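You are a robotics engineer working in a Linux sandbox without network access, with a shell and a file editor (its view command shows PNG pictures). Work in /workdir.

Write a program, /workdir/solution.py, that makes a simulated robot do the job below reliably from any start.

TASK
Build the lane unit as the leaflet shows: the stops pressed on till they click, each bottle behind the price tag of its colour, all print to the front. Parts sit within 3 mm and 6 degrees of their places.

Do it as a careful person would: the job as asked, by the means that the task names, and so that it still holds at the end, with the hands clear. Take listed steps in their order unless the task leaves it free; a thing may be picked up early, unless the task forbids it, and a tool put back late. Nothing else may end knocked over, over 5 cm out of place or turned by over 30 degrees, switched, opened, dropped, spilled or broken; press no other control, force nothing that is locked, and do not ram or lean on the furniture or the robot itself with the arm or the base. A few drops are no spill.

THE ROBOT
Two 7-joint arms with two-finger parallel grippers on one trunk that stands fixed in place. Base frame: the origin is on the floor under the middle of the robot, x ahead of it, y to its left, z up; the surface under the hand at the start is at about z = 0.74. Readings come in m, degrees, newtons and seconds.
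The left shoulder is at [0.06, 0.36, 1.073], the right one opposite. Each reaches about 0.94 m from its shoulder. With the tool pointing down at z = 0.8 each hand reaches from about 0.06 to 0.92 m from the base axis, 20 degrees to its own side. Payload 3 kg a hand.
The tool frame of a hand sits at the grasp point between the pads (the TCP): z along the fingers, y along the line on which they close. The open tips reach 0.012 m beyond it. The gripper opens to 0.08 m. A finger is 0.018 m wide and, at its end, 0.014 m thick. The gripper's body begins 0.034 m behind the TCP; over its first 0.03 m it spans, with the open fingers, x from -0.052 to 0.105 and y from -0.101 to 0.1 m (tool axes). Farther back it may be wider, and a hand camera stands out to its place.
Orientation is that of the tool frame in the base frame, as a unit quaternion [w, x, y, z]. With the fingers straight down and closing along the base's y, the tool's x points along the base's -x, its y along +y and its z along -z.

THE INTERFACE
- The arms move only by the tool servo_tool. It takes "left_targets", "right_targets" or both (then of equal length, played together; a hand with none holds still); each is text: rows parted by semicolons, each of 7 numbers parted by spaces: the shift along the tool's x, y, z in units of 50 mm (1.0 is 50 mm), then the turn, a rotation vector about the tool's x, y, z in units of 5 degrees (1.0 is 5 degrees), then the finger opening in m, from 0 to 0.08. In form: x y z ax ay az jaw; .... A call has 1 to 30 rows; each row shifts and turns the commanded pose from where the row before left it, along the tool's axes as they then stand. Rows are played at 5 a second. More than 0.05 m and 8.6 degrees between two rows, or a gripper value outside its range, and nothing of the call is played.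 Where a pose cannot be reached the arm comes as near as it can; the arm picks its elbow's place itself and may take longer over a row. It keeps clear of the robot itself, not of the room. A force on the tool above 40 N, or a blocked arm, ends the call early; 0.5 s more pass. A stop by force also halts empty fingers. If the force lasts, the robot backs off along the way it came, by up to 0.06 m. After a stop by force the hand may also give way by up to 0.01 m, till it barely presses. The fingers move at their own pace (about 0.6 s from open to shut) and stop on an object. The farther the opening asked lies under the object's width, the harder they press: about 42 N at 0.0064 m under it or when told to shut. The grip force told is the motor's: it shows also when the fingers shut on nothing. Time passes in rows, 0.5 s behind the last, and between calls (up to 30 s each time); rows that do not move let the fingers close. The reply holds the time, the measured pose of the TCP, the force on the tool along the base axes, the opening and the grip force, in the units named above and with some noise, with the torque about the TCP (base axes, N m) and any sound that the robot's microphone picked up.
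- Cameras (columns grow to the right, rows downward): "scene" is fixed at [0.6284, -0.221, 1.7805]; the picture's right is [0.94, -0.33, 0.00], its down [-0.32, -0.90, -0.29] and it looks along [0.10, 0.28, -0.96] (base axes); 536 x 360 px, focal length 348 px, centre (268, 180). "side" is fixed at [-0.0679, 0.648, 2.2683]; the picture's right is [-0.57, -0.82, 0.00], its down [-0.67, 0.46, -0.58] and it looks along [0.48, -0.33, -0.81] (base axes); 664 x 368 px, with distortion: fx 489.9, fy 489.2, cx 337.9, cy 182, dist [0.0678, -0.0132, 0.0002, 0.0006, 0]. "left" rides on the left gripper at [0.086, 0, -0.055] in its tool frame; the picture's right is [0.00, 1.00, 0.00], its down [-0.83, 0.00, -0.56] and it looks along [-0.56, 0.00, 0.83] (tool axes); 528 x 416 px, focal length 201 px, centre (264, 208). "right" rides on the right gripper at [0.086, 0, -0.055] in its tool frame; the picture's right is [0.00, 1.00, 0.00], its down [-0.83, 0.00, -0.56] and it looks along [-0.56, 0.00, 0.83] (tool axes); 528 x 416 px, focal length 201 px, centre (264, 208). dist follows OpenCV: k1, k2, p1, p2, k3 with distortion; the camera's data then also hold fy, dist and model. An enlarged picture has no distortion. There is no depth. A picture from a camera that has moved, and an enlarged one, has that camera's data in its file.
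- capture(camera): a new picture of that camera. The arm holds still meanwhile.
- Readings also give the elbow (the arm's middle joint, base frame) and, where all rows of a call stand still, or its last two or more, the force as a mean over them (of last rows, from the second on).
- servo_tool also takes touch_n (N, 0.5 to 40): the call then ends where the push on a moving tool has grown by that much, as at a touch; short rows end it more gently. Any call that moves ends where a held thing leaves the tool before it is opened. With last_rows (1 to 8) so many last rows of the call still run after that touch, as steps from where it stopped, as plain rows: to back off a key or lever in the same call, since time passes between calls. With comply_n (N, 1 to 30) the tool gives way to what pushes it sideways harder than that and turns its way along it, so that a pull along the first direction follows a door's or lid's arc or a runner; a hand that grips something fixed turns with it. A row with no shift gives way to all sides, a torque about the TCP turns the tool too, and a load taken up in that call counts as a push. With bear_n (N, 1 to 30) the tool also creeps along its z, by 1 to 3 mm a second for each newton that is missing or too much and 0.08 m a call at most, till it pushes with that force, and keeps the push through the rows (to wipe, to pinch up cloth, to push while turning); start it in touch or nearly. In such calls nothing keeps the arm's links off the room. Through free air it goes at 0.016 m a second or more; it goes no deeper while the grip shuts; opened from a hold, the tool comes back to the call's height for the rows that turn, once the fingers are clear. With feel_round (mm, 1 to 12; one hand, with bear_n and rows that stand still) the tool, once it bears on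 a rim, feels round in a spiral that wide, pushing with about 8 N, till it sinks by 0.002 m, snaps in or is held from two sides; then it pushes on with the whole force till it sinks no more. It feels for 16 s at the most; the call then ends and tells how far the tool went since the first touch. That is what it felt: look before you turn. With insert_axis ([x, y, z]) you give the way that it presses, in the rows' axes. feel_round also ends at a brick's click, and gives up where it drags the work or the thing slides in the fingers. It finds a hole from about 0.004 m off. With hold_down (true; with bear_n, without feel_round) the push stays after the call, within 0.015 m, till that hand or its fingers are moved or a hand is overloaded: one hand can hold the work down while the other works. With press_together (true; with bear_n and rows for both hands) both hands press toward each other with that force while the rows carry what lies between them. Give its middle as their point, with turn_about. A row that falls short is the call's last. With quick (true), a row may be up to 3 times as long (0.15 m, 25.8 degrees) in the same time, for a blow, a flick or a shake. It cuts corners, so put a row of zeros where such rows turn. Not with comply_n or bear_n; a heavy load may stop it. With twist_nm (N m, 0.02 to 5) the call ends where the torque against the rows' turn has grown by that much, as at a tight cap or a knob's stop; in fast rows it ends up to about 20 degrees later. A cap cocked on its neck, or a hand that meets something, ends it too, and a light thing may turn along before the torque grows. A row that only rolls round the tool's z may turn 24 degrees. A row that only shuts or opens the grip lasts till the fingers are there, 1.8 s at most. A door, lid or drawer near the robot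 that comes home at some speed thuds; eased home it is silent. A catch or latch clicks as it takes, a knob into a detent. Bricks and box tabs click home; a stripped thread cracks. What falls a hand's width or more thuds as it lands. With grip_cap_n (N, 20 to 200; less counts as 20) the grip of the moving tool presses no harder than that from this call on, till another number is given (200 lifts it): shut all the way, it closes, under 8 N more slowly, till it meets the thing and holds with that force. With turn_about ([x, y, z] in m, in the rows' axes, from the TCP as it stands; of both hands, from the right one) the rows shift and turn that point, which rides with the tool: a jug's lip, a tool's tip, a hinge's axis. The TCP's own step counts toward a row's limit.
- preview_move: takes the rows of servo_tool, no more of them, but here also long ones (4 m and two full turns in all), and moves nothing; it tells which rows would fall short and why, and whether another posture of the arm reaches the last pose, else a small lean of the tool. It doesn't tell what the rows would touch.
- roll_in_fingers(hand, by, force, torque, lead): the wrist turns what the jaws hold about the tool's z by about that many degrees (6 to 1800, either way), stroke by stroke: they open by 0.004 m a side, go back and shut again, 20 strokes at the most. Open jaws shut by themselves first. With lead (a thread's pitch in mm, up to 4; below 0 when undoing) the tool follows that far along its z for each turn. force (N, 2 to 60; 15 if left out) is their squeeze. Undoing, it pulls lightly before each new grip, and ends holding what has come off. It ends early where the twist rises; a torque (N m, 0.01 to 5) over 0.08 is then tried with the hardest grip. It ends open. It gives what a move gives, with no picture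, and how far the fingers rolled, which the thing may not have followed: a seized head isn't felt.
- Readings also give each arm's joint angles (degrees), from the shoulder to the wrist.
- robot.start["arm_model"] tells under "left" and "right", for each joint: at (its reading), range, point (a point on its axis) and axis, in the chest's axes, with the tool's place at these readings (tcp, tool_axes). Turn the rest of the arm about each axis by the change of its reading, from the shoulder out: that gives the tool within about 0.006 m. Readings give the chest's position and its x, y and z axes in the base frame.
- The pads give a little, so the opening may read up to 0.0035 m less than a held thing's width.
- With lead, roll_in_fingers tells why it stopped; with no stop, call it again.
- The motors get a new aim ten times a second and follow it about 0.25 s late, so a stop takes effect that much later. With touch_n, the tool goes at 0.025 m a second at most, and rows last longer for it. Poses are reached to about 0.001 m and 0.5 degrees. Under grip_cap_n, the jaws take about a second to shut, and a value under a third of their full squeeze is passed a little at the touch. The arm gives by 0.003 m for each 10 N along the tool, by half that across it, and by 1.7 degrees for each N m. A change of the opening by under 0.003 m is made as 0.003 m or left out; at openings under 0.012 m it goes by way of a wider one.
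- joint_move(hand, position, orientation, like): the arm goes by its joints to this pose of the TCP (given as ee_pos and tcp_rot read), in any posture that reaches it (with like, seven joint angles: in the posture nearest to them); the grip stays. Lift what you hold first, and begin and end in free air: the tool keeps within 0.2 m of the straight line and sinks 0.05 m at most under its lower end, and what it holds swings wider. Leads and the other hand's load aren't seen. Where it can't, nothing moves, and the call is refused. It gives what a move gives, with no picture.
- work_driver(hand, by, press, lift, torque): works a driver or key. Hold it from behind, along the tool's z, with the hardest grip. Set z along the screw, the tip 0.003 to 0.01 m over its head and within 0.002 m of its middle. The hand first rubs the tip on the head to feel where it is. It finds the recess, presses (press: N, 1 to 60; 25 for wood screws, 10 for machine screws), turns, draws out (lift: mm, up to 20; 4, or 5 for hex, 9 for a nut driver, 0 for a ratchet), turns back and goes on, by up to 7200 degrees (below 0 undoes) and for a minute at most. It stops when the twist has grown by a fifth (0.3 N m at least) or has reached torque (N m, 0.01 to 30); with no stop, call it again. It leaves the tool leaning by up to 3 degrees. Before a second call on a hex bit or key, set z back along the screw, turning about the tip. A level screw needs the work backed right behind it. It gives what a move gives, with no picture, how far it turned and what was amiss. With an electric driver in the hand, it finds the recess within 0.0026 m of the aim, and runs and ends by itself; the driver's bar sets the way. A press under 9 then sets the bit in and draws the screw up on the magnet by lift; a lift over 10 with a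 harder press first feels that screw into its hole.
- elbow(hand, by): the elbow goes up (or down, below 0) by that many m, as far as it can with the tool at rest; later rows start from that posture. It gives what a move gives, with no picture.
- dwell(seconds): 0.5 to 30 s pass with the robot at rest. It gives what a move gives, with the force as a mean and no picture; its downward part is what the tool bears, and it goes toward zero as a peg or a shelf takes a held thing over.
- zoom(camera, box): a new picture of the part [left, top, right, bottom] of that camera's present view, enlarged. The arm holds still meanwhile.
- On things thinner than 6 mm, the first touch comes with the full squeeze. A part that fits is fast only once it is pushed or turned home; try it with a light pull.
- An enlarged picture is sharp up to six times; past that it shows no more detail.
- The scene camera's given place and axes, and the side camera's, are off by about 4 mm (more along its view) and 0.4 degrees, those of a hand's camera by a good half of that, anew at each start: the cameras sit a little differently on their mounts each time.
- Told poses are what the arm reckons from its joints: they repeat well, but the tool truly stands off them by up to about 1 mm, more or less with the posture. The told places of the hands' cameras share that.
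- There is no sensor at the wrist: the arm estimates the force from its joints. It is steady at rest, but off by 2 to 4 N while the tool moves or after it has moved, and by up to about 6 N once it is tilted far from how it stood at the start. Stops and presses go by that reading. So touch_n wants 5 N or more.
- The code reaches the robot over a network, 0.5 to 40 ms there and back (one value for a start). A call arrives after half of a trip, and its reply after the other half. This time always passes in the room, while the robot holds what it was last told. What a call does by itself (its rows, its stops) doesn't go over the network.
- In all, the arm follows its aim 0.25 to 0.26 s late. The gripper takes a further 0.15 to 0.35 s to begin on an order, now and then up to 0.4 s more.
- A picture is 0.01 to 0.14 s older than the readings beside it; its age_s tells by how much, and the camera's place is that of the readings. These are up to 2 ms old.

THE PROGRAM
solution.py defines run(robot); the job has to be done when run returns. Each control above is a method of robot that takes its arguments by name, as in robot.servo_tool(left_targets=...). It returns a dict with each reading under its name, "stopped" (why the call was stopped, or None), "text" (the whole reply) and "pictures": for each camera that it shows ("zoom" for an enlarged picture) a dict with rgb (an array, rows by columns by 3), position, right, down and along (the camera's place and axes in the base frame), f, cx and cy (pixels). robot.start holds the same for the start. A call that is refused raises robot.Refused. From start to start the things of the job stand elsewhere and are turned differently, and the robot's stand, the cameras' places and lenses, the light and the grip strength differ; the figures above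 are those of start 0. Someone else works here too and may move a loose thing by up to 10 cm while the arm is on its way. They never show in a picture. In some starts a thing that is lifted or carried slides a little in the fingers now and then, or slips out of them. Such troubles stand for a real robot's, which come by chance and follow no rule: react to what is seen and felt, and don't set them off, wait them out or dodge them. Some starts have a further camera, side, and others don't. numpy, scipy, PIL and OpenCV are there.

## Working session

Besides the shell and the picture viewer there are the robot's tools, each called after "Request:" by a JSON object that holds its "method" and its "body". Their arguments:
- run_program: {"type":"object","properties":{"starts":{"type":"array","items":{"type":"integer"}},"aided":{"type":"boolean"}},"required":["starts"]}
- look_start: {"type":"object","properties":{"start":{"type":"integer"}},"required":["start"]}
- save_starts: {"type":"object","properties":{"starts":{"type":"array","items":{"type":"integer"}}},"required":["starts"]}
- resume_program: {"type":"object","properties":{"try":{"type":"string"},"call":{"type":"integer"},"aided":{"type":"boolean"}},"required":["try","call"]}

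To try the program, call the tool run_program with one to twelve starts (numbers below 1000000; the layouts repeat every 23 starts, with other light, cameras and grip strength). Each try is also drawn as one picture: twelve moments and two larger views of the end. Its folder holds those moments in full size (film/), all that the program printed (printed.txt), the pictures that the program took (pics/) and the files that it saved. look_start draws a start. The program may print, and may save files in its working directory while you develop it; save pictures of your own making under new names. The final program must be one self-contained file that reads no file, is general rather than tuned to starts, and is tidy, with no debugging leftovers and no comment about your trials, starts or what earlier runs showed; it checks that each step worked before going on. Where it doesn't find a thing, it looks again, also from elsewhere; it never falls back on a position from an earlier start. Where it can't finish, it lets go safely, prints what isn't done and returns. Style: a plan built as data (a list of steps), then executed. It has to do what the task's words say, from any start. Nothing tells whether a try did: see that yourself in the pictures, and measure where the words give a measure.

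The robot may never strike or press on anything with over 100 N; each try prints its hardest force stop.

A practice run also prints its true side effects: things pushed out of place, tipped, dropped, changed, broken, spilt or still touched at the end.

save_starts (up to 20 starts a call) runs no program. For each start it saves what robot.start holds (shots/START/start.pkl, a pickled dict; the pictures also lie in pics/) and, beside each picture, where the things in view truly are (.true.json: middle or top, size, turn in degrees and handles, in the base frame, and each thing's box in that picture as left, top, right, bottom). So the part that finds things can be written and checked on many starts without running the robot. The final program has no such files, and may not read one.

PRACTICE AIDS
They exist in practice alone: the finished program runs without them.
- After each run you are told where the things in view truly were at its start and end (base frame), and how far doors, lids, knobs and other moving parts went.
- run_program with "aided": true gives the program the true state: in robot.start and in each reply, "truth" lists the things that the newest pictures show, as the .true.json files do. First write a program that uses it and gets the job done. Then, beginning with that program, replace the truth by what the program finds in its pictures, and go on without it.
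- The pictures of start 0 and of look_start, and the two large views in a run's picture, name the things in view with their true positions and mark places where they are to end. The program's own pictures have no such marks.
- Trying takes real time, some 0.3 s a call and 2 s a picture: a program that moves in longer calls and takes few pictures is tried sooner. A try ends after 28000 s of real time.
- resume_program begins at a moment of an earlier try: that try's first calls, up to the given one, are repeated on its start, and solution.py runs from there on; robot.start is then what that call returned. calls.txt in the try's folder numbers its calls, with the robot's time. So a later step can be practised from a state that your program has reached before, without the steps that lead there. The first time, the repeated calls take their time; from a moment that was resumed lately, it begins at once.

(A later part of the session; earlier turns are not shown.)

```bash
cd /workdir && wc -l src/*.py && cat src/a_geom.py src/b_parts.py
```

```text
   202 src/a_geom.py
   202 src/b_parts.py
   274 src/c_vision.py
   243 src/d_scene.py
   196 src/e_arm.py
   399 src/f_plan.py
   428 src/g_cell.py
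    74 src/h_steps.py
  2018 total
import heapq
from collections import Counter
from contextlib import suppress
from dataclasses import dataclass, field, replace
from functools import cached_property, lru_cache
from itertools import islice, product

import cv2
import numpy as np
from scipy.spatial.transform import Rotation

# Lengths are in mm and angles in degrees; poses are 4 x 4 matrices in the robot's base frame.
X, Y, Z = np.eye(3)


# ---------------------------------------------------------------- poses

def unit(v):
    return v / np.maximum(np.linalg.norm(v, axis=-1, keepdims=True), 1e-12)


def shift(*offset):
    T = np.eye(4)
    T[:3, 3] = np.ravel(offset)
    return T


def raised(pose, height):
    return shift(0, 0, height) @ pose


def turn(axis, degrees=1.0):
    T = np.eye(4)
    T[:3, :3] = Rotation.from_rotvec(np.asarray(axis, float) * degrees, degrees=True).as_matrix()
    return T


def turn_about(point, rotvec):
    return shift(point) @ turn(rotvec) @ shift(-np.asarray(point, float))


def inv(T):
    return np.linalg.inv(T)


def apply(T, points):
    return np.asarray(points, float) @ T[:3, :3].T + T[:3, 3]


def rotvec(T):
    return Rotation.from_matrix(T[:3, :3]).as_rotvec(degrees=True)


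def angle(A, B):
    return np.linalg.norm(rotvec(inv(A) @ B))


def distance(A, B):
    return np.linalg.norm(A[:3, 3] - B[:3, 3])


def between(A, B, part):
    return shift(part * (B[:3, 3] - A[:3, 3])) @ A @ turn(rotvec(inv(A) @ B), part)


def along(path, step, swing):
    """The poses of a path after the first, with so many between them that no step is longer or turns further."""
    poses = []
    for start, goal in zip(path, path[1:]):
        count = int(max(distance(start, goal) / step, angle(start, goal) / swing)) + 1
        poses += [between(start, goal, (k + 1) / count) for k in range(count)]
    return poses


def levelled(T):
    """The same pose turned the least way that makes one of its axes upright."""
    axis = T[:3, np.abs(T[2, :3]).argmax()]
    tilt = np.cross(axis * np.sign(axis[2]), Z)
    return turn_about(T[:3, 3], unit(tilt) * np.degrees(np.arcsin(np.linalg.norm(tilt)))) @ T


def distinct(poses, count):
    """The first few poses that differ clearly from one another."""
    kept = []
    for pose in poses:
        if all(angle(pose, other) > 25 or distance(pose, other) > 15 for other in kept):
            kept.append(pose)
        if len(kept) == count:
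            break
    return kept


# ---------------------------------------------------------------- shapes

class Solid:
    """A convex outline drawn out along one axis, with its edges rounded."""

    def __init__(self, outline, low, high, axis=2, radius=0.0, smooth=False):
        a, b, c = np.roll(np.eye(3), -axis - 1, axis=0)
        ring = np.array([u * a + v * b for u, v in outline])
        sides = np.cross(unit(np.roll(ring, -1, axis=0) - ring), c)
        if np.sum(sides * (ring - ring.mean(0))) < 0:
            sides = -sides
        self.corners = np.vstack([ring + low * c, ring + high * c])
        self.normals = np.vstack([sides, -c, c])
        self.offsets = (self.corners @ self.normals.T).max(0)
        self.edges, self.triangles = [], []
        for i, (p, q) in enumerate(zip(ring, np.roll(ring, -1, axis=0))):
            p0, q0, m0, p1, q1, m1 = (point + level * c for level in (low, high) for point in (p, q, ring.mean(0)))
            self.edges += [(p0, q0, sides[i], -c, radius), (p1, q1, sides[i], c, radius),
                           (p0, p1, sides[i], sides[i - 1], 0.0 if smooth else radius)]
            self.triangles += [(p0, q0, q1, sides[i]), (p0, q1, p1, sides[i]), (p0, q0, m0, -c), (p1, q1, m1, c)]


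def box(x0, x1, y0, y1, z0, z1, radius=0.0):
    return Solid([(x0, y0), (x1, y0), (x1, y1), (x0, y1)], z0, z1, 2, radius)


class Shape:
    """Solids that move as one, with points spread along their free edges and along printed borders.

    A border is given by its ends, the normal of its face and the direction in which the body's colour ends.
    """

    def __init__(self, solids, borders=(), spacing=3.0):
        self.solids = solids
        self.normals = np.vstack([s.normals for s in solids])
        self.offsets = np.concatenate([s.offsets for s in solids])
        self.first = np.cumsum([0] + [len(s.offsets) for s in solids[:-1]])
        self.corners = np.vstack([s.corners for s in solids])
        self.low, self.high = self.corners.min(0), self.corners.max(0)
        self.middle = (self.low + self.high) / 2
        self.extent = np.linalg.norm(self.high - self.middle)
        lines = [(*edge, k, False) for k, solid in enumerate(solids) for edge in solid.edges]
        rows = []
        for p, q, na, nb, radius, owner, printed in lines + [(*border, 0.0, 0, True) for border in borders]:
            length = np.linalg.norm(q - p)
            count = max(1, round(length / spacing))
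            for t in (np.arange(count) + 0.5) / count:
                rows.append([*(p + t * (q - p)), *(q - p) / length, *na, *nb, radius, length / count, owner, printed])
        rows = np.array(rows)
        self.wire = rows[:, :3]
        gaps = self.gaps(self.wire)
        gaps[np.arange(len(rows)), rows[:, 14].astype(int)] = np.inf
        rows = rows[(gaps.min(1) > 0.3) | (rows[:, 15] > 0)]
        self.points, self.tangents, self.face_a, self.face_b = np.split(rows[:, :12], 4, axis=1)
        self.radius, self.span = rows[:, 12], rows[:, 13]
        self.owner, self.printed = rows[:, 14].astype(int), rows[:, 15] > 0

    @cached_property
    def skin(self):
        """Points strewn over the surface, and their normals."""
        triangles, random = np.vstack([s.triangles for s in self.solids]), np.random.default_rng(0)
        areas = np.linalg.norm(np.cross(triangles[:, 1] - triangles[:, 0], triangles[:, 2] - triangles[:, 0]), axis=1)
        triangles = random.choice(triangles, 1500, p=areas / areas.sum())
        points = np.einsum("nk,nkd->nd", random.dirichlet([1, 1, 1], len(triangles)), triangles[:, :3])
        free = self.gaps(points + 0.5 * triangles[:, 3]).min(1) > 0
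        return points[free], triangles[free, 3]

    def gaps(self, points):
        """How far each point lies outside each solid (below 0: inside)."""
        return np.maximum.reduceat(points @ self.normals.T - self.offsets, self.first, axis=1)

    def hides(self, eye, points, grow=0.0):
        """Which solids the sight lines from the eye to the points pass through."""
        start = self.normals @ eye - self.offsets - grow
        rate = (points - eye) @ self.normals.T
        rate[np.abs(rate) < 1e-9] = 1e-9
        t = -start / rate
        enter = np.maximum.reduceat(np.where(rate < 0, t, 0.0), self.first, axis=1)
        leave = np.minimum.reduceat(np.where(rate > 0, t, 1.0), self.first, axis=1)
        return np.maximum(enter, 0.0) < np.minimum(leave, 1.0)

    def nearest(self, points, limit):
        """The least gap between the shape and any of the points, if it is under the limit."""
        points = points[np.all((points > self.low - limit) & (points < self.high + limit), axis=1)]
        return min(limit, self.gaps(points).min()) if len(points) else limit

    def contour(self, eye):
        """The visible silhouettes and borders: indices, points and outward normals."""
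        a, b, radius = self.face_a, self.face_b, self.radius[:, None]
        core = self.points - radius * (a + b) / (1 + np.sum(a * b, axis=1, keepdims=True))
        sight = unit(core - eye)
        slant_a, slant_b = np.sum(a * sight, axis=1), np.sum(b * sight, axis=1)
        index = np.flatnonzero(np.where(self.printed, slant_a < -0.25, slant_a * slant_b < 0))
        normals = unit(np.cross(self.tangents[index], sight[index]))
        normals *= np.sign(np.sum(normals * (a * ~self.printed[:, None] + b)[index], axis=1, keepdims=True))
        points = core[index] + radius[index] * normals
        hidden = self.hides(eye, points + 0.3 * a[index] * self.printed[index, None])
        hidden[np.arange(len(index)), self.owner[index]] = False
        free = ~hidden.any(axis=1)
        return index[free], points[free], normals[free]


def clearance(shape, pose, obstacles, limit=20.0):
    """The least gap between a shape and the obstacles, if it is under the limit."""
    for other, at in obstacles:
        T = inv(at) @ pose
        corners = apply(T, shape.corners)
        if np.all(corners.min(0) < other.high + limit) and np.all(corners.max(0) > other.low - limit):
            limit = shape.nearest(apply(inv(T), other.wire), other.nearest(apply(T, shape.wire), limit))
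    return limit


# ---------------------------------------------------------------- the kit
# Each part has its origin in the middle of its foot; x points to its back, y to its left.

TABLE = 740.0
FLOOR = 14.0                 # of the base, over the table
RACK_FLOOR = 6.0
LANES = {"left": 56.0, "middle": 0.0, "right": -56.0}
SLOTS = {"left": 84.0, "middle left": 28.0, "middle right": -28.0, "right": -84.0}


def pocket(x, y, depth, width, bottom, top, wall=3):
    x0, x1, y0, y1 = x - depth / 2, x + depth / 2, y - width / 2, y + width / 2
    return [box(*sides, bottom, top, 0.55) for sides in (
        (x0 - wall, x0, y0 - wall, y1 + wall), (x1, x1 + wall, y0 - wall, y1 + wall),
        (x0, x1, y0 - wall, y0), (x0, x1, y1, y1 + wall))]


def base_shape():
    solids = [box(-70, 70, -95, 95, 0, 1.1), box(-79, 79, -105, 105, 1.1, FLOOR, 1.0),
              *pocket(-41, 0, 5, 181, FLOOR, 24), *pocket(67.5, 0, 5, 181, FLOOR, 30)]
    for y in LANES.values():
        solids += [*pocket(-67, y, 8, 45, FLOOR, 22), box(5.6, 15.6, y - 5, y + 5, FLOOR, 22.5, 1.7)]
    for y, side in product(SLOTS.values(), (-4, 4)):
        solids.append(box(-35.5, 62, y + side - 1.5, y + side + 1.5, FLOOR, 24, 0.55))
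    return Shape(solids, spacing=5)


def label_borders(front, low, high):
    """The borders of a label that runs along these points of a front face, from right to left."""
    pieces = [(p, q, unit(np.cross(Z, q - p))) for p, q in zip(front, front[1:])]
    borders = [(p + z * Z, q + z * Z, face, inward) for p, q, face in pieces for z, inward in ((low, Z), (high, -Z))]
    for end, inner, face in (pieces[0], (pieces[-1][1], pieces[-1][0], pieces[-1][2])):
        borders.append((end + low * Z, end + high * Z, face, unit(inner - end)))
    return borders


def bottle_shape():
    turns = (np.arange(24) + 0.5) * np.pi / 12
    ring = np.stack([np.cos(turns), np.sin(turns)], axis=1)
    oval = ring / np.sum(np.abs(ring) ** 2.8, axis=1, keepdims=True) ** (1 / 2.8) * [13, 19]
    body, cap = Solid(oval, 0, 82, radius=2.5, smooth=True), Solid(0.99 * oval, 82, 102, radius=2.5, smooth=True)
    front = [np.array([-13 * (1 - abs(y / 19) ** 2.8) ** (1 / 2.8), y, 0]) for y in np.linspace(-15, 15, 7)]
    neck = [(p, q, side, Z) for p, q, side, _, _ in body.edges[1::3]]
    return Shape([body, cap], label_borders(front, 23.6, 73.8) + neck)


@dataclass
class Grip:
    axis: np.ndarray         # along which the jaws close
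    width: float
    points: list             # the best first
    depth: float = 0.0       # how far beyond the TCP the points lie
    spare: bool = False      # only for a part that has fallen


@dataclass(eq=False)
class Kind:
    shape: Shape
    contrast: tuple = (0, 0, 0)      # how it differs from its surroundings in lightness, red and blue
    grips: tuple = ()
    rests: tuple = ()        # turns from upright in which it may also come
    twins: tuple = ()        # axes of the half turns that leave its outline as it is
    rack: float = 0.0        # depth of the holder in which it comes
    rim: float = 0.0         # height of the walls that it passes on the way into its place
    play: tuple = (3, 0.15, 3, 0.3, 4, 0.3)      # how far it may be off between the pads, in the tool's axes
    label: tuple = (0, 0, 0)         # half width, bottom and top of the print on its front
    cap: float = np.inf      # the height above which it has another colour

    def plain(self, turned=np.eye(4)):
        """Which points of the skin, turned so, have the part's own colour."""
        (points, normals), (half, low, high) = self.shape.skin, self.label
        _, y, z = apply(turned, points).T
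        return (z < self.cap) & ~((normals @ turned[0, :3] < -0.5) & (np.abs(y) < half) & (z > low) & (z < high))

    @cached_property
    def holder(self):
        x, y, _ = self.shape.high
        floor = box(-x - 14, x + 14, -y - 22, y + 22, -RACK_FLOOR, 0)
        return Kind(Shape([floor, *pocket(0, 0, 2 * x + 1, 2 * y + 1, 0, self.rack, 4)], spacing=5))


BASE = Kind(base_shape(), (1, 0, 3))
LEAFLET = Kind(Shape([Solid([(0, 0), (0, 4), (268, 159), (268, 155)], -220, 220, axis=1)], spacing=8), (1, 0, 2))
STOP = Kind(Shape([box(-15, -11, -17, 17, 0, 60, 0.6), box(-11, 15, -15, 15, 9, 19, 1.0),
                   *pocket(2, 0, 11, 15, 0, 9, 7.5)]), (-1, 0, 0),
            (Grip(Y, 34, [(-13, 0, 54), (-13, 0, 57)]), Grip(Y, 30, [(6, 0, 13), (10, 0, 15)]),
             *(Grip(Y, 34, [(-13, 0, z) for z in (44, 33, 22, 10)], depth, True) for depth in (0, 7)),
             Grip(X, 30, [(0, y, 11) for y in (0, 6, -6)], spare=True), Grip(X, 4, [(-13, 0, 50)], spare=True),
             Grip(Z, 60, [(-13, 0, 30)], 4, True)),
            rests=(turn(Y, -90),), rim=8.5, play=(3, 0.3, 3, 1, 4, 3))
DIVIDER = Kind(Shape([Solid([(0, -48), (0, 48), (48, 48), (48, -14), (22, -48)], -2, 2, axis=1, radius=0.5)]),
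               (1, 0, 2),
               (Grip(Y, 4, [(x, 0, z) for x in (0, 12, 24, 36) for z in (38, 43)] + [(-29, 0, 28), (-33, 0, 26)]),
                Grip(Y, 4, [(38, 0, 24), (-36, 0, 12), (0, 0, 10), (36, 0, 10)], spare=True),
                *(Grip(Z, 48, [(x, 0, 24) for x in (16, 36, -4)], depth, True) for depth in (7, 11.5))),
               rack=10, rim=16)
TAG = Kind(Shape([box(-3.5, 3.5, -22, 22, 0, 34, 1.0)],
                 label_borders(np.outer([-19.6, 19.6], Y) - 3.5 * X, 10.4, 30.4)), (0, 0, 0),
           (Grip(X, 7, [(0, 0, 26), (0, 0, 29), (0, 0, 32)]), Grip(Y, 44, [(0, 0, 24), (0, 0, 28)]),
            Grip(X, 7, [(0, 0, 7), (0, 14, 17), (0, -14, 17)], spare=True), Grip(Z, 34, [(0, 0, 17)], 10, True),
            *(Grip(Y, 44, [(0, 0, 17)], depth, True) for depth in (10, 14))),
           twins=(X, Y, Z), rack=8, rim=8, play=(3, 0.2, 3, 0.5, 4, 1), label=(19, 10.5, 30))
FENCE = Kind(Shape([box(-2, 2, -90, 90, 0, 36, 0.5)]), (1, -2, 2),
             (Grip(X, 4, [(0, 0, 28), (0, 0, 31), (0, 0, 34), (0, -79, 31), (0, 79, 31)]),
              Grip(X, 4, [(0, y, z) for y in (40, -40, 78, -78) for z in (27, 10)], spare=True),
              *(Grip(Z, 36, [(0, y, 18) for y in (45, -45, 0, 75, -75)], depth, True) for depth in (7, 11.5))),
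             twins=(X, Y, Z), rack=12, rim=10)
BOARD = Kind(Shape([box(-2, 2, -90, 90, 0, 150, 0.5)], spacing=5), (0, -1, 0),
             (Grip(X, 4, [(0, y, 136) for y in (0, 20, -20, 40, -40, 60, -60, 76, -76)]),
              Grip(X, 4, [(0, y, z) for y in (76, -76) for z in (100, 60, 14)] + [(0, 0, 14)], spare=True)),
             twins=(X, Y, Z), rack=24, rim=16, label=(76, 126, 142))
BOTTLE = Kind(bottle_shape(), (0, 0, 0),
              tuple(Grip(axis, width, [(0, 0, z) for z in heights], depth, spare)
                    for axis, width in ((Y, 38), (X, 26))
                    for heights, depth, spare in (([90], 0, False), ([93], 7.5, False), ([93], 12.5, True),
                                                  ([70, 50, 30, 12], 4, True), ([70, 50, 30, 12], 9, True))),
              twins=(X, Y, Z), rim=60, play=(3, 0.5, 3, 2, 4, 6), label=(13, 25, 72), cap=82)

# Bounds on log lightness, log red/green and log blue/green, each against the table top.
COLOURS = {
    "table": ((-0.7, 0.6), (-0.1, 0.1), (-0.2, 0.07)),
    "slate": ((-1.0, 0.45), (-0.24, 0.02), (0.15, 0.8)),
    "black": ((-9.0, -0.5), (-0.4, 0.1), (0.02, 0.8)),
    "white": ((-0.2, 9.0), (-0.15, 0.08), (0.06, 0.35)),
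    "pale blue": ((-0.7, 9.0), (-0.55, -0.15), (0.08, 0.7)),
    "teal": ((-9.0, 0.3), (-9.0, -0.45), (-0.15, 9.0)),
    "green": ((-9.0, 0.5), (-9.0, -0.28), (-9.0, -0.28)),
    "yellow": ((-3.0, 9.0), (-0.08, 0.38), (-9.0, -0.48)),
    "orange": ((-3.0, 9.0), (0.36, 9.0), (-9.0, -0.3)),
}


@dataclass(eq=False)
class Thing:
    kind: Kind
    colour: str
    pose: np.ndarray = None      # None while it is not known where it is
    was: np.ndarray = None       # its last pose before it was lost
    seat: np.ndarray = None      # its pose on the base, once it is built in
    sunk: float = 0.0            # how much of its foot a rack hides
    faced: bool = False          # whether it is known which way round its print is

    @property
    def shape(self):
        return self.kind.shape

    @property
    def middle(self):
        return apply(self.pose, self.shape.middle)

    @property
    def corners(self):
        return apply(self.pose, self.shape.corners)

    @property
    def loose(self):
        return bool(self.kind.grips) and self.seat is None and not self.sunk

    @property
    def resting(self):
        """Whether it stands in its rack or lies flat on the table."""
        height = self.corners[:, 2].min() - TABLE
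        return angle(self.pose, levelled(self.pose)) < 0.5 and min(abs(height), abs(height - RACK_FLOOR)) < 0.5

    def lose(self):
        self.was = self.was if self.pose is None else self.pose
        self.pose, self.seat, self.sunk, self.faced = None, None, 0.0, False


def bodies(things):
    return [(thing.shape, thing.pose) for thing in things]


# ---------------------------------------------------------------- the hand, in the tool frame

@lru_cache(maxsize=None)
def hand_shape(opening):
    solids = [Solid([(-34, -18), (-34, 18), (-60, 22), (-60, -22)], -101, 101, axis=1),
              Solid([(-60, -22), (-60, 22), (-90, 32), (-110, 32), (-110, -32), (-90, -32)], -101, 101, axis=1),
              box(-52, -22, -22, 22, -86, -42), box(76, 108, -15, 15, -82, -47),
              Solid([(-100, 22), (-80, 22), (-62, 80), (-82, 90)], -10, 10, axis=1),
              Solid([(48 * np.cos(a), 48 * np.sin(a)) for a in np.arange(8) * np.pi / 4], -270, -110)]
    for side in (-1, 1):
        for outline, half in (([(0, 12), (14, 12), (15, -6), (0, -6)], 9),
                              ([(0, -6), (15, -6), (26, -24), (26, -34), (0, -34)], 10.5)):
            solids.append(Solid([(side * (opening / 2 + y), z) for y, z in outline], -half, half, axis=0))
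    return Shape(solids, spacing=4)


def finger_lines(opening):
    """Points on the edges of pads and palm, with their directions and the side that is lighter."""
    lines = [(np.array([17, -40, -35.04]), np.array([17, 40, -35.04]), 0 * Z, 16)]
    for side, (start, end, light) in product((-1, 1), (
            ((8.96, 9.49, -4), (8.96, 9.49, 8), Y), ((7.5, 3, 11.02), (7.5, 8.5, 11.02), Z),
            ((-8.75, 1.5, -5.23), (-8.75, 6.5, -5.23), -Z), ((-7, 8.02, -5.8), (7, 8.05, -5.8), Y))):
        mirror = np.array([1, side, 1])
        lines.append(((start + opening / 2 * Y) * mirror, (end + opening / 2 * Y) * mirror, light * mirror, 8))
    rows = [[*point, *unit(end - start), *light]
            for start, end, light, count in lines for point in np.linspace(start, end, count)]
    return np.split(np.array(rows), 3, axis=1)
```

```bash
cd /workdir && cat src/f_plan.py
```

```text
# ---------------------------------------------------------------- grasps and ways

DETOUR, HANDOVER = 25.0, 45.0        # prices of taking a part anew from the table, or from the other hand


@dataclass(eq=False)
class Grasp:
    pose: np.ndarray         # of the tool, in the part's frame
    width: float
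    price: float = 0.0
    shallow: bool = False    # only the finger tips reach the part


@lru_cache(maxsize=None)
def grasps_of(kind):
    found = []
    for grip in kind.grips:
        leans = range(-180, 180, 15) if grip.spare else range(-120, 121, 5)
        for (rank, point), lean, flip in product(enumerate(grip.points), leans, (0, 180)):
            pose = shift(point) @ turn(grip.axis, lean) @ turn(np.cross(Y, grip.axis), 90) @ turn(Z, flip) @ DOWN
            pose = pose @ shift(0, 0, -grip.depth)
            if clearance(hand_shape(grip.width + 6), pose, [(kind.shape, np.eye(4))], 3) > 2.5:
                found.append(Grasp(pose, grip.width, 0.6 * rank + 10 * grip.spare + grip.depth, grip.depth > 8))
    return found


def approach(tool):
    """The side from which the fingers come to a grasp: from above, if the pads allow it."""
    across = tool[:3, 1]
    return unit(Z - across[2] * across) if abs(across[2]) < 0.7 else -tool[:3, 2]


@dataclass(eq=False)
class Stand:
    """A part's pose where it is taken or let go."""
    pose: np.ndarray
    spare: tuple = (16,)     # by how much the jaws may be wider than the part there; the best first
    price: float = 0.0
    askew: float = 0.0       # of the pads against the part, about its y
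    rooms: dict = field(default_factory=dict)

    def tool(self, grasp_poses):
        tools = self.pose @ grasp_poses
        tools[..., :3, :3] = turn(self.pose[:3, 1], self.askew)[:3, :3] @ tools[..., :3, :3]
        return tools


@dataclass(eq=False)
class Move:
    price: float
    arm: Arm
    grasp: Grasp
    start: Stand             # None for a part that is held already
    end: Stand
    final: bool = False      # whether the end is the part's place on the base
    passed: Grasp = None     # with which the other hand takes the part over at the end

    def __lt__(self, other):
        return self.price < other.price


def gap(shape, pose, obstacles, limit=20.0):
    return clearance(shape, pose, obstacles, min(limit, apply(pose, shape.corners)[:, 2].min() - TABLE))


def hands_part(kind, first, second, least):
    """Whether each of two hands can come to its grasp of a part, and leave it, while the other holds on."""
    for (moving, still), back in product(((first, second), (second, first)), (0, 20, 45)):
        hand, pose = hand_shape(moving.width + 14), moving.pose @ shift(0, 0, -back)
        if (clearance(hand, pose, [(hand_shape(still.width), still.pose)], least) < least
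                or clearance(hand, pose, [(kind.shape, np.eye(4))], 3) < 2):
            return False
    return True


class Planner:
    def __init__(self, scene, arms):
        self.scene, self.arms = scene, arms
        self.spurned = []        # parts, arms and grasps that have not worked together
        self.random = np.random.default_rng(0)

    def room(self, thing, stand, grasp):
        """A price for the tightness of a grasp and of the way to it, and the jaws' opening for it."""
        if grasp not in stand.rooms:
            others, tool, best = self.scene.known(thing), stand.tool(grasp.pose), (np.inf, 0)
            fixed, loose = (bodies(other for other in others if other.loose == wanted) for wanted in (False, True))
            poses = [shift(back * approach(tool)) @ tool for back in (0, 12, 30, 60)]
            shut = clearance(hand_shape(grasp.width), tool, fixed, 6)
            for rank, spare in enumerate(stand.spare):
                opening, least = round(max(grasp.width + spare, 12)), shut
                for pose, (obstacles, doubt) in product(poses, ((fixed, 0), (loose, 3))):
                    if least > 1.2:
                        least = min(least, clearance(hand_shape(opening), pose, obstacles, least + doubt) - doubt)
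                if least > 1.2 and all(clearance(hand_shape(opening), pose, [(thing.shape, stand.pose)], 1) > 0
                                       for pose in poses[1:]):
                    best = min(best, (rank + 0.4 * (6 - least) ** 2, opening))
                if least > 5 or least < -8:
                    break
            stand.rooms[grasp] = best
        return stand.rooms[grasp]

    def grounded(self, arm, tools):
        """At which tool poses the hand or wrist would touch the table; in front of it they may be under its top."""
        corners = hand_shape(40).corners @ tools[:, :3, :3].mT + tools[:, None, :3, 3]
        lowest = np.minimum(corners[..., 2].min(axis=1), arm.wrist(tools)[:, 2] - 80)
        return (lowest < TABLE + 1.2) & (corners[..., 0].max(axis=1) > self.scene.top[0, 0] - 14)

    def moves(self, thing, ends, starts=(None,), arms=None, grasps=None):
        """The ways to take a part from one of the starts to one of the ends with one grasp; the cheapest first."""
        grasps = grasps or grasps_of(thing.kind)
        poses, queue = np.array([g.pose for g in grasps]), []
        for arm, start, end in product(arms or self.arms, starts, ends):
            prices = np.array([g.price for g in grasps])
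            for failed in (grasp.pose for *pair, grasp in self.spurned if pair == [thing, arm]):
                prices += 25 * np.exp(-4 * np.sum((poses - failed)[:, :3, :3] ** 2, axis=(1, 2)))
            for stand in filter(None, (start, end)):
                tools = stand.tool(poses)
                prices += stand.price + (arm.strain(tools) + arm.strain(raised(tools, 40))) / 2
                prices += max(0, -arm.side * stand.pose[1, 3]) / 25
                prices[self.grounded(arm, tools)] = np.inf
            queue += [(Move(prices[k], arm, grasps[k], start, end), False) for k in np.flatnonzero(prices < np.inf)]
        heapq.heapify(queue)
        while queue:
            move, priced = heapq.heappop(queue)
            if priced:
                yield move
                continue
            for stand in sorted(filter(None, (move.start, move.end)), key=lambda stand: -len(stand.rooms)):
                move.price += self.room(thing, stand, move.grasp)[0] if move.price < np.inf else 0
            if move.price < np.inf:
                heapq.heappush(queue, (move, True))

    def source(self, thing):
        """Where a part's next move begins.

        The jaws may set a plate upright that leans in a slot, and may meet the board askew, as its rack is far off.
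        """
        for arm in self.arms:
            if arm.load is thing:
                return dict(arms=[arm], grasps=[Grasp(inv(arm.grip), arm.width)])
        starts, upright = [Stand(thing.pose, (20, 12, 7))], levelled(thing.pose)
        if thing.kind.rack and upright[2, 2] > 0.9 and 1.5 < angle(thing.pose, upright) < 9:
            starts[0].price = 15
            for price, pivot in ((0, 0 * Z), (8, thing.shape.middle)):
                pose = levelled(thing.pose @ shift(pivot)) @ shift(-pivot)
                sway = 2 * np.linalg.norm(apply(pose - thing.pose, thing.shape.corners), axis=1).max()
                starts.append(Stand(pose, (sway + 14, sway + 4), price))
        elif thing.kind is BOARD:
            starts += [Stand(thing.pose, (20,), 1.5 * abs(slant), slant) for slant in (-4, -2, 2, 4)]
        return dict(starts=starts)

    def direct(self, thing, goal, source=None):
        move = next(self.moves(thing, [goal], **(source or self.source(thing))), None)
        if move:
            move.final = True
        return move

    def clear_places(self, thing, rest=np.eye(4)):
        """For clear places on the table near the robot, the poses that a part could take there in this attitude."""
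        others, shape = self.scene.obstacles(thing), thing.shape
        spots = grid(400, 40) + [620, 0, TABLE]
        prices = np.linalg.norm(spots - thing.middle, axis=1) + 2 * np.abs(spots[:, 0] - 620)
        for spot in spots[np.argsort(prices)[:150]]:
            poses = [on_table(shape, shift(spot) @ turn(Z, yaw) @ rest @ shift(-shape.middle))
                     for yaw in range(-180, 180, 20)]
            poses = [pose for pose in poses if self.scene.margin(apply(pose, shape.corners)).min() > 35
                     and clearance(shape, pose, others, 26) > 25]
            if poses:
                yield poses

    def by_table(self, thing, goal, source, bound):
        """The cheapest move that stands a part on the table so that a new grasp takes it to the goal."""
        best, tips = None, (0, -8, -15) if thing.kind is STOP and thing.pose[2, 2] < 0.9 else (0,)
        for count, poses in enumerate(islice(self.clear_places(thing), 8)):
            for pose in poses if count < 2 or bound == np.inf else ():
                stands = [Stand(pose @ turn_about(thing.shape.low[0] * X, tip * Y), price=-tip / 4) for tip in tips]
                move = next(self.moves(thing, stands, **source), None)
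                if move and move.price + DETOUR < bound:
                    onward = self.direct(thing, goal, dict(starts=[Stand(pose, (20, 12))]))
                    move.price += DETOUR + (onward.price if onward else np.inf)
                    if move.price < bound:
                        best, bound = move, move.price
        return best

    def by_hand(self, thing, ends, source, bound=np.inf, keep=None):
        """The cheapest move that passes a part to the other hand for one of the ends, with a later grasp kept free."""
        gives, takes = list(islice(self.moves(thing, [None], **source), 40)), []
        for arm in {give.arm.other for give in gives}:
            moves = self.moves(thing, ends, arms=[arm], grasps=grasps_of(thing.kind)[::3])
            takes += islice((move for move in moves if not keep or hands_part(thing.kind, move.grasp, keep, 12)), 80)
        pairs = [(give, take) for give, take in product(gives, takes) if give.arm is not take.arm]
        best = None
        for give, take in sorted(pairs, key=lambda pair: pair[0].price + pair[1].price)[:2000]:
            price = give.price + take.price + HANDOVER
            if price + 10 < bound and hands_part(thing.kind, give.grasp, take.grasp, 7):
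                strain, pose = self.meeting(thing, give, take)
                if price + strain < bound:
                    bound = price + strain
                    best = Move(bound, give.arm, give.grasp, give.start, Stand(pose), passed=take.grasp)
        return best

    def meeting(self, thing, give, take):
        """A price, and the part's pose in the air where two hands can both hold it."""
        spins = self.random.normal(size=(2000, 4))
        spins[:200, :2] = 0
        poses = np.tile(np.eye(4), (len(spins), 1, 1))
        poses[:, :3, :3] = Rotation.from_quat(spins).as_matrix()
        poses[:, :3, 3] = self.random.uniform([610, -100, TABLE + 110], [660, 100, TABLE + 230], (len(spins), 3))
        poses = poses @ shift(-thing.shape.middle)
        prices, spread = (1 - poses[:, 2, 2]) * thing.shape.extent / 5, 0.0
        for move, back in product((give, take), (0, 90)):
            tools = poses @ move.grasp.pose @ shift(0, 0, -back)
            prices += move.arm.strain(tools) / 2
            spread += move.arm.side * move.arm.wrist(tools)[:, 1] / 2
        prices += np.maximum(380 - spread, 0) / 15
        obstacles = self.scene.obstacles(thing)
        for k in np.argsort(prices)[:12]:
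            held = [(hand_shape(move.grasp.width), poses[k] @ move.grasp.pose) for move in (give, take)]
            if spread[k] > 200 and all(gap(*body, obstacles, 40) > 35 for body in [(thing.shape, poses[k]), *held]):
                return prices[k], poses[k]
        return np.inf, None

    def anywhere(self, thing, source):
        """A move to a clear place of the table, with the part upright if that can be."""
        as_held = levelled(DOWN @ inv(next(self.moves(thing, [None], **source)).grasp.pose))
        for rest, height in ((np.eye(4), 0), (as_held, 4), (as_held, 10), (as_held, 18)):
            for poses in islice(self.clear_places(thing, shift(-rest[:3, 3]) @ rest), 8):
                move = next(self.moves(thing, [Stand(raised(pose, height)) for pose in poses], **source), None)
                if move:
                    return move
        return None

    def brink(self, thing):
        """Where a part that is too wide for the jaws goes next on a clear run out over the table's front edge."""
        flat, others = raised(laid_flat(thing.shape, thing.pose), 1), self.scene.obstacles(thing)
        run = np.linspace(0, self.scene.top[0, 0] + 27 - thing.middle[0], 12)
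        for aside in sorted(range(-600, 601, 15), key=abs):
            poses = [shift(ahead, aside, 0) @ flat for ahead in run]
            if all(clearance(thing.shape, pose, others, 12) > 8 for pose in poses):
                return shift(0 if abs(aside) > 15 else run[-1], aside, 0)[:3, 3]
        return run[-1] * X

    def drag_ends(self, thing):
        """Where a part could be drawn to, priced by what it may catch on and by how well it lies there."""
        shape, others, ends = thing.shape, self.scene.obstacles(thing), []
        aim = self.brink(thing) if thing.kind is BOARD else None
        ways = [apply(turn(Z, heading), 120 * X) for heading in range(0, 360, 20)]
        for way in ways if aim is None else [aim, *ways]:
            snag = 0.0
            for offset in np.outer(np.arange(1, 9) / 8, way):
                pose, where = shift(offset) @ thing.pose, thing.middle + offset
                snag = max(snag, -clearance(shape, raised(pose, 1.5), others, 0))
                if aim is None:
                    corners = apply(raised(laid_flat(shape, pose), 25), shape.corners)
                    price = sum(70 - other.nearest(apply(inv(at), corners), 70) for other, at in others) / 8
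                else:
                    price = np.linalg.norm(aim - offset) / 4
                far = min(np.linalg.norm(where + 25 * Z - arm.shoulder) for arm in self.arms)
                price += 25 * snag + max(0, far - 850) / 2 + np.linalg.norm(offset) / 30
                if np.linalg.norm(offset) > 20 and self.scene.margin(where) > (40 + shape.extent / 2, 22)[aim is not None]:
                    ends.append(Stand(pose, (0,), price))
        return sorted(ends, key=lambda end: end.price)[:40]

    def drag(self, thing):
        """A move in which the finger tips bear on a part that no grasp fits, and draw it to where one does."""
        shape, up, others, touches = thing.shape, thing.pose[2, :3], self.scene.obstacles(thing), []
        (points, normals), half = shape.skin, shape.high - shape.middle
        inner = (half - np.abs(points - shape.middle) > 0.7 * np.minimum(half, 12)) | (np.abs(up) > 0.6)
        tops = apply(thing.pose, points[(normals @ up > 0.5) & inner.all(axis=1)])
        while len(tops):
            prices = np.linalg.norm((tops - thing.middle)[:, :2], axis=1) / 8 - (tops - thing.middle)[:, 2] / 2
            top = tops[prices.argmin()]
            touches += [Grasp(inv(thing.pose) @ shift(top) @ turn(Z, yaw) @ turn(Y, lean) @ DOWN
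                              @ shift(9 * np.sign(lean), 0, -12), 0, prices.min())
                        for yaw, lean in product(range(0, 360, 15), (0, -25, 25, 50))]
            tops = tops[np.linalg.norm(tops - top, axis=1) > shape.extent / (3 if thing.kind is BOARD else 6)]
        for move in islice(self.moves(thing, self.drag_ends(thing), [Stand(thing.pose, (0,))], grasps=touches), 200):
            course = along([stand.tool(move.grasp.pose) for stand in (move.start, move.end)], 10, 5)
            if all(gap(hand_shape(12), pose, others) > 2 and self.scene.margin(pose[:3, 3]) > 15 for pose in course):
                return move
        return None

    def route(self, thing, goal):
        """The next move on a part's way to its goal; where no grasp suits both ends, the part is taken anew."""
        source = self.source(thing)
        best = self.direct(thing, goal, source)
        if best and best.price < DETOUR + 15:
            return best
        if not any(self.moves(thing, [None], **source)):
            return self.drag(thing) if "starts" in source else None
        if thing.kind is not BOARD:
            best = self.by_table(thing, goal, source, best.price if best else np.inf) or best
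        best = self.by_hand(thing, [goal], source, best.price if best else np.inf) or best
        if best:
            return best
        if thing.kind is BOARD:
            last = next(self.moves(thing, [goal]), None)
            return last and self.by_hand(thing, [None], source, keep=last.grasp)
        upright = [Stand(pose) for pose in next(self.clear_places(thing), ())]
        return self.by_hand(thing, upright, source) or self.anywhere(thing, source)

    @staticmethod
    def aloft(arm, pose, height):
        """The pose at another height, drawn in as far as the arm's reach demands."""
        pose = raised(pose, height - pose[2, 3])
        poses = np.array([shift(k * unit((arm.shoulder - pose[:3, 3]) * [1, 1, 0])) @ pose for k in range(0, 200, 2)])
        return poses[np.argmax(arm.stretch(poses) < REACH)]

    def leeway(self, arm, pose, obstacles):
        """How clear hand, wrist and load are of the obstacles, and how far the load is from the table's edge."""
        wrist = arm.wrist(pose)
        least = gap(hand_shape(max(arm.jaw, round(arm.opening))), pose, obstacles)
        least = min(least, *(shape.nearest(apply(inv(at), wrist[None]), 80) - 60 for shape, at in obstacles))
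        if not arm.load:
            return np.array([least, 15])
        held = pose @ arm.grip
        return np.array([gap(arm.load.shape, held, obstacles, least + 10) - 10,
                         self.scene.margin(apply(held, arm.load.shape.middle)) - 25])

    @staticmethod
    def courses(arm, goal):
        """Groups of courses to the goal, the better first: straight or swerving, then by way of an upright tool."""
        start, across = arm.pose, unit(np.cross(Z, (goal - arm.pose)[:3, 3]))

        def upright(part):
            where = between(start, goal, part)[:3, 3]
            twist = np.interp(part, (0, 1), [arm.wrist_angles(end)[2] for end in (start, goal)])
            heading = np.degrees(np.arctan2(*(where - arm.shoulder)[1::-1]))
            return shift(where) @ turn(Z, heading + arm.side * twist) @ DOWN

        swerves = [[shift(swerve * across) @ between(start, goal, part) for part in (0.15, 0.85)]
                   for swerve in (-70, 70, -140, 140) if arm.load and distance(start, goal) > 100]
        for group in ([[], *swerves], [[upright(0.5)]], [[shift(-90 * X) @ upright(0.5)]],
                      [[upright(part) for part in (0.1, 0.5, 0.9)]]):
            yield [[start, *along([start, *via, goal], 38, 15)] for via in group]

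    def skim(self, arm, course, floor, clear):
        """A path along the course that is as low as it can be, with slopes over what is in the way."""
        heights = []
        for pose in course:
            levels = floor + np.arange(0, 300, 15)
            heights.append(next((level for level in levels if clear(self.aloft(arm, pose, level))), None))
            if heights[-1] is None:
                return None
        steps = np.abs(np.subtract.outer(*[np.arange(len(course))] * 2))
        heights = np.max(heights - 30 * np.maximum(steps - 1, 0), axis=1)
        return [*(self.aloft(arm, pose, height) for pose, height in zip(course, heights)), course[-1]]

    def hazard(self, arm, path):
        """A price for carrying the load along a path: high up, or near the table's edge."""
        corners = [apply(pose @ arm.grip, arm.load.shape.corners) for pose in path] if arm.load else ()
        return sum((c[:, 2].min() - TABLE) * (1 + (90 / max(self.scene.margin(c.mean(0)), 20)) ** 2) for c in corners)

    def way(self, arm, goal):
        """Tool poses that lead to the goal clear of everything on the table."""
        start, obstacles = arm.pose, self.scene.obstacles(arm.load) + [arm.other.hand]
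        if clearance(hand_shape(arm.jaw), goal, [arm.other.hand], 30) < (5 if arm.other.load else 30):
            raise Blocked("the other hand is in the way")
        tight = [(self.leeway(arm, end, obstacles) - 1, end) for end in (start, goal)]

        def clear(pose):
            needs = [least + [max(0, np.linalg.norm((pose - end)[:2, 3]) - 30) / 10, -5] for least, end in tight]
            return (arm.stretch(pose) < REACH + 4
                    and np.all(self.leeway(arm, pose, obstacles) >= np.min([(15, 15), *needs], axis=0)))

        low, high = sorted([start[2, 3], goal[2, 3]])
        for group, floor in product(self.courses(arm, goal), (low if arm.load else high, high + 60, high + 150)):
            paths = filter(None, (self.skim(arm, course, floor, clear) for course in group))
            for path in sorted(paths, key=lambda path: self.hazard(arm, path)):
                if all(map(clear, along([start, *path], 15, 8))) and arm.can_follow(path):
                    return path
        raise Blocked(f"the {arm.name} hand has no clear way")

    def post(self, arm, target, tool, opening):
        """A pose from which an arm watches the other one at work on the target, well clear of it."""
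        working = [(hand_shape(opening), raised(tool, height)) for height in (0, 60, 120)]
        obstacles = working + self.scene.obstacles(arm.other.load)
        best = (-np.inf, arm.aside)
        for azimuth, reach, elevation in product((55, 40, 70, 25), (380, 450, 520), (40, 30)):
            pose = viewing(target, -arm.side * azimuth, elevation, reach)
            least = gap(hand_shape(80), pose, obstacles, 70)
            if arm.strain(pose) < np.inf and least > 40:
                eye = apply(inv(tool), apply(pose, MOUNT[:3, 3]))
                hidden = hand_shape(opening).hides(eye, apply(inv(tool), target + grid(40, 20))).any(axis=1).mean()
                merit = least - abs(azimuth - 55) / 2 - reach / 10 + elevation / 2 - 60 * hidden
                best = max(best, (merit, pose), key=lambda item: item[0])
        return best[1]

    def lookout(self, target, azimuth):
        """The free arm, and its pose, that sees a place best from this side; None if neither can."""
        obstacles, best = self.scene.obstacles(), (np.inf, None)
        for arm, elevation, reach in product(self.arms, (55, 70, 40), (280, 360, 450)):
            pose = viewing(target, azimuth, elevation, reach)
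            price = arm.strain(pose) + reach / 40 + abs(elevation - 55) / 5 + max(0, -arm.side * pose[1, 3]) / 25
            if price < best[0] and not arm.load and gap(hand_shape(80), pose, obstacles, 60) > 50:
                best = (price, (arm, pose))
        return best[1]
```

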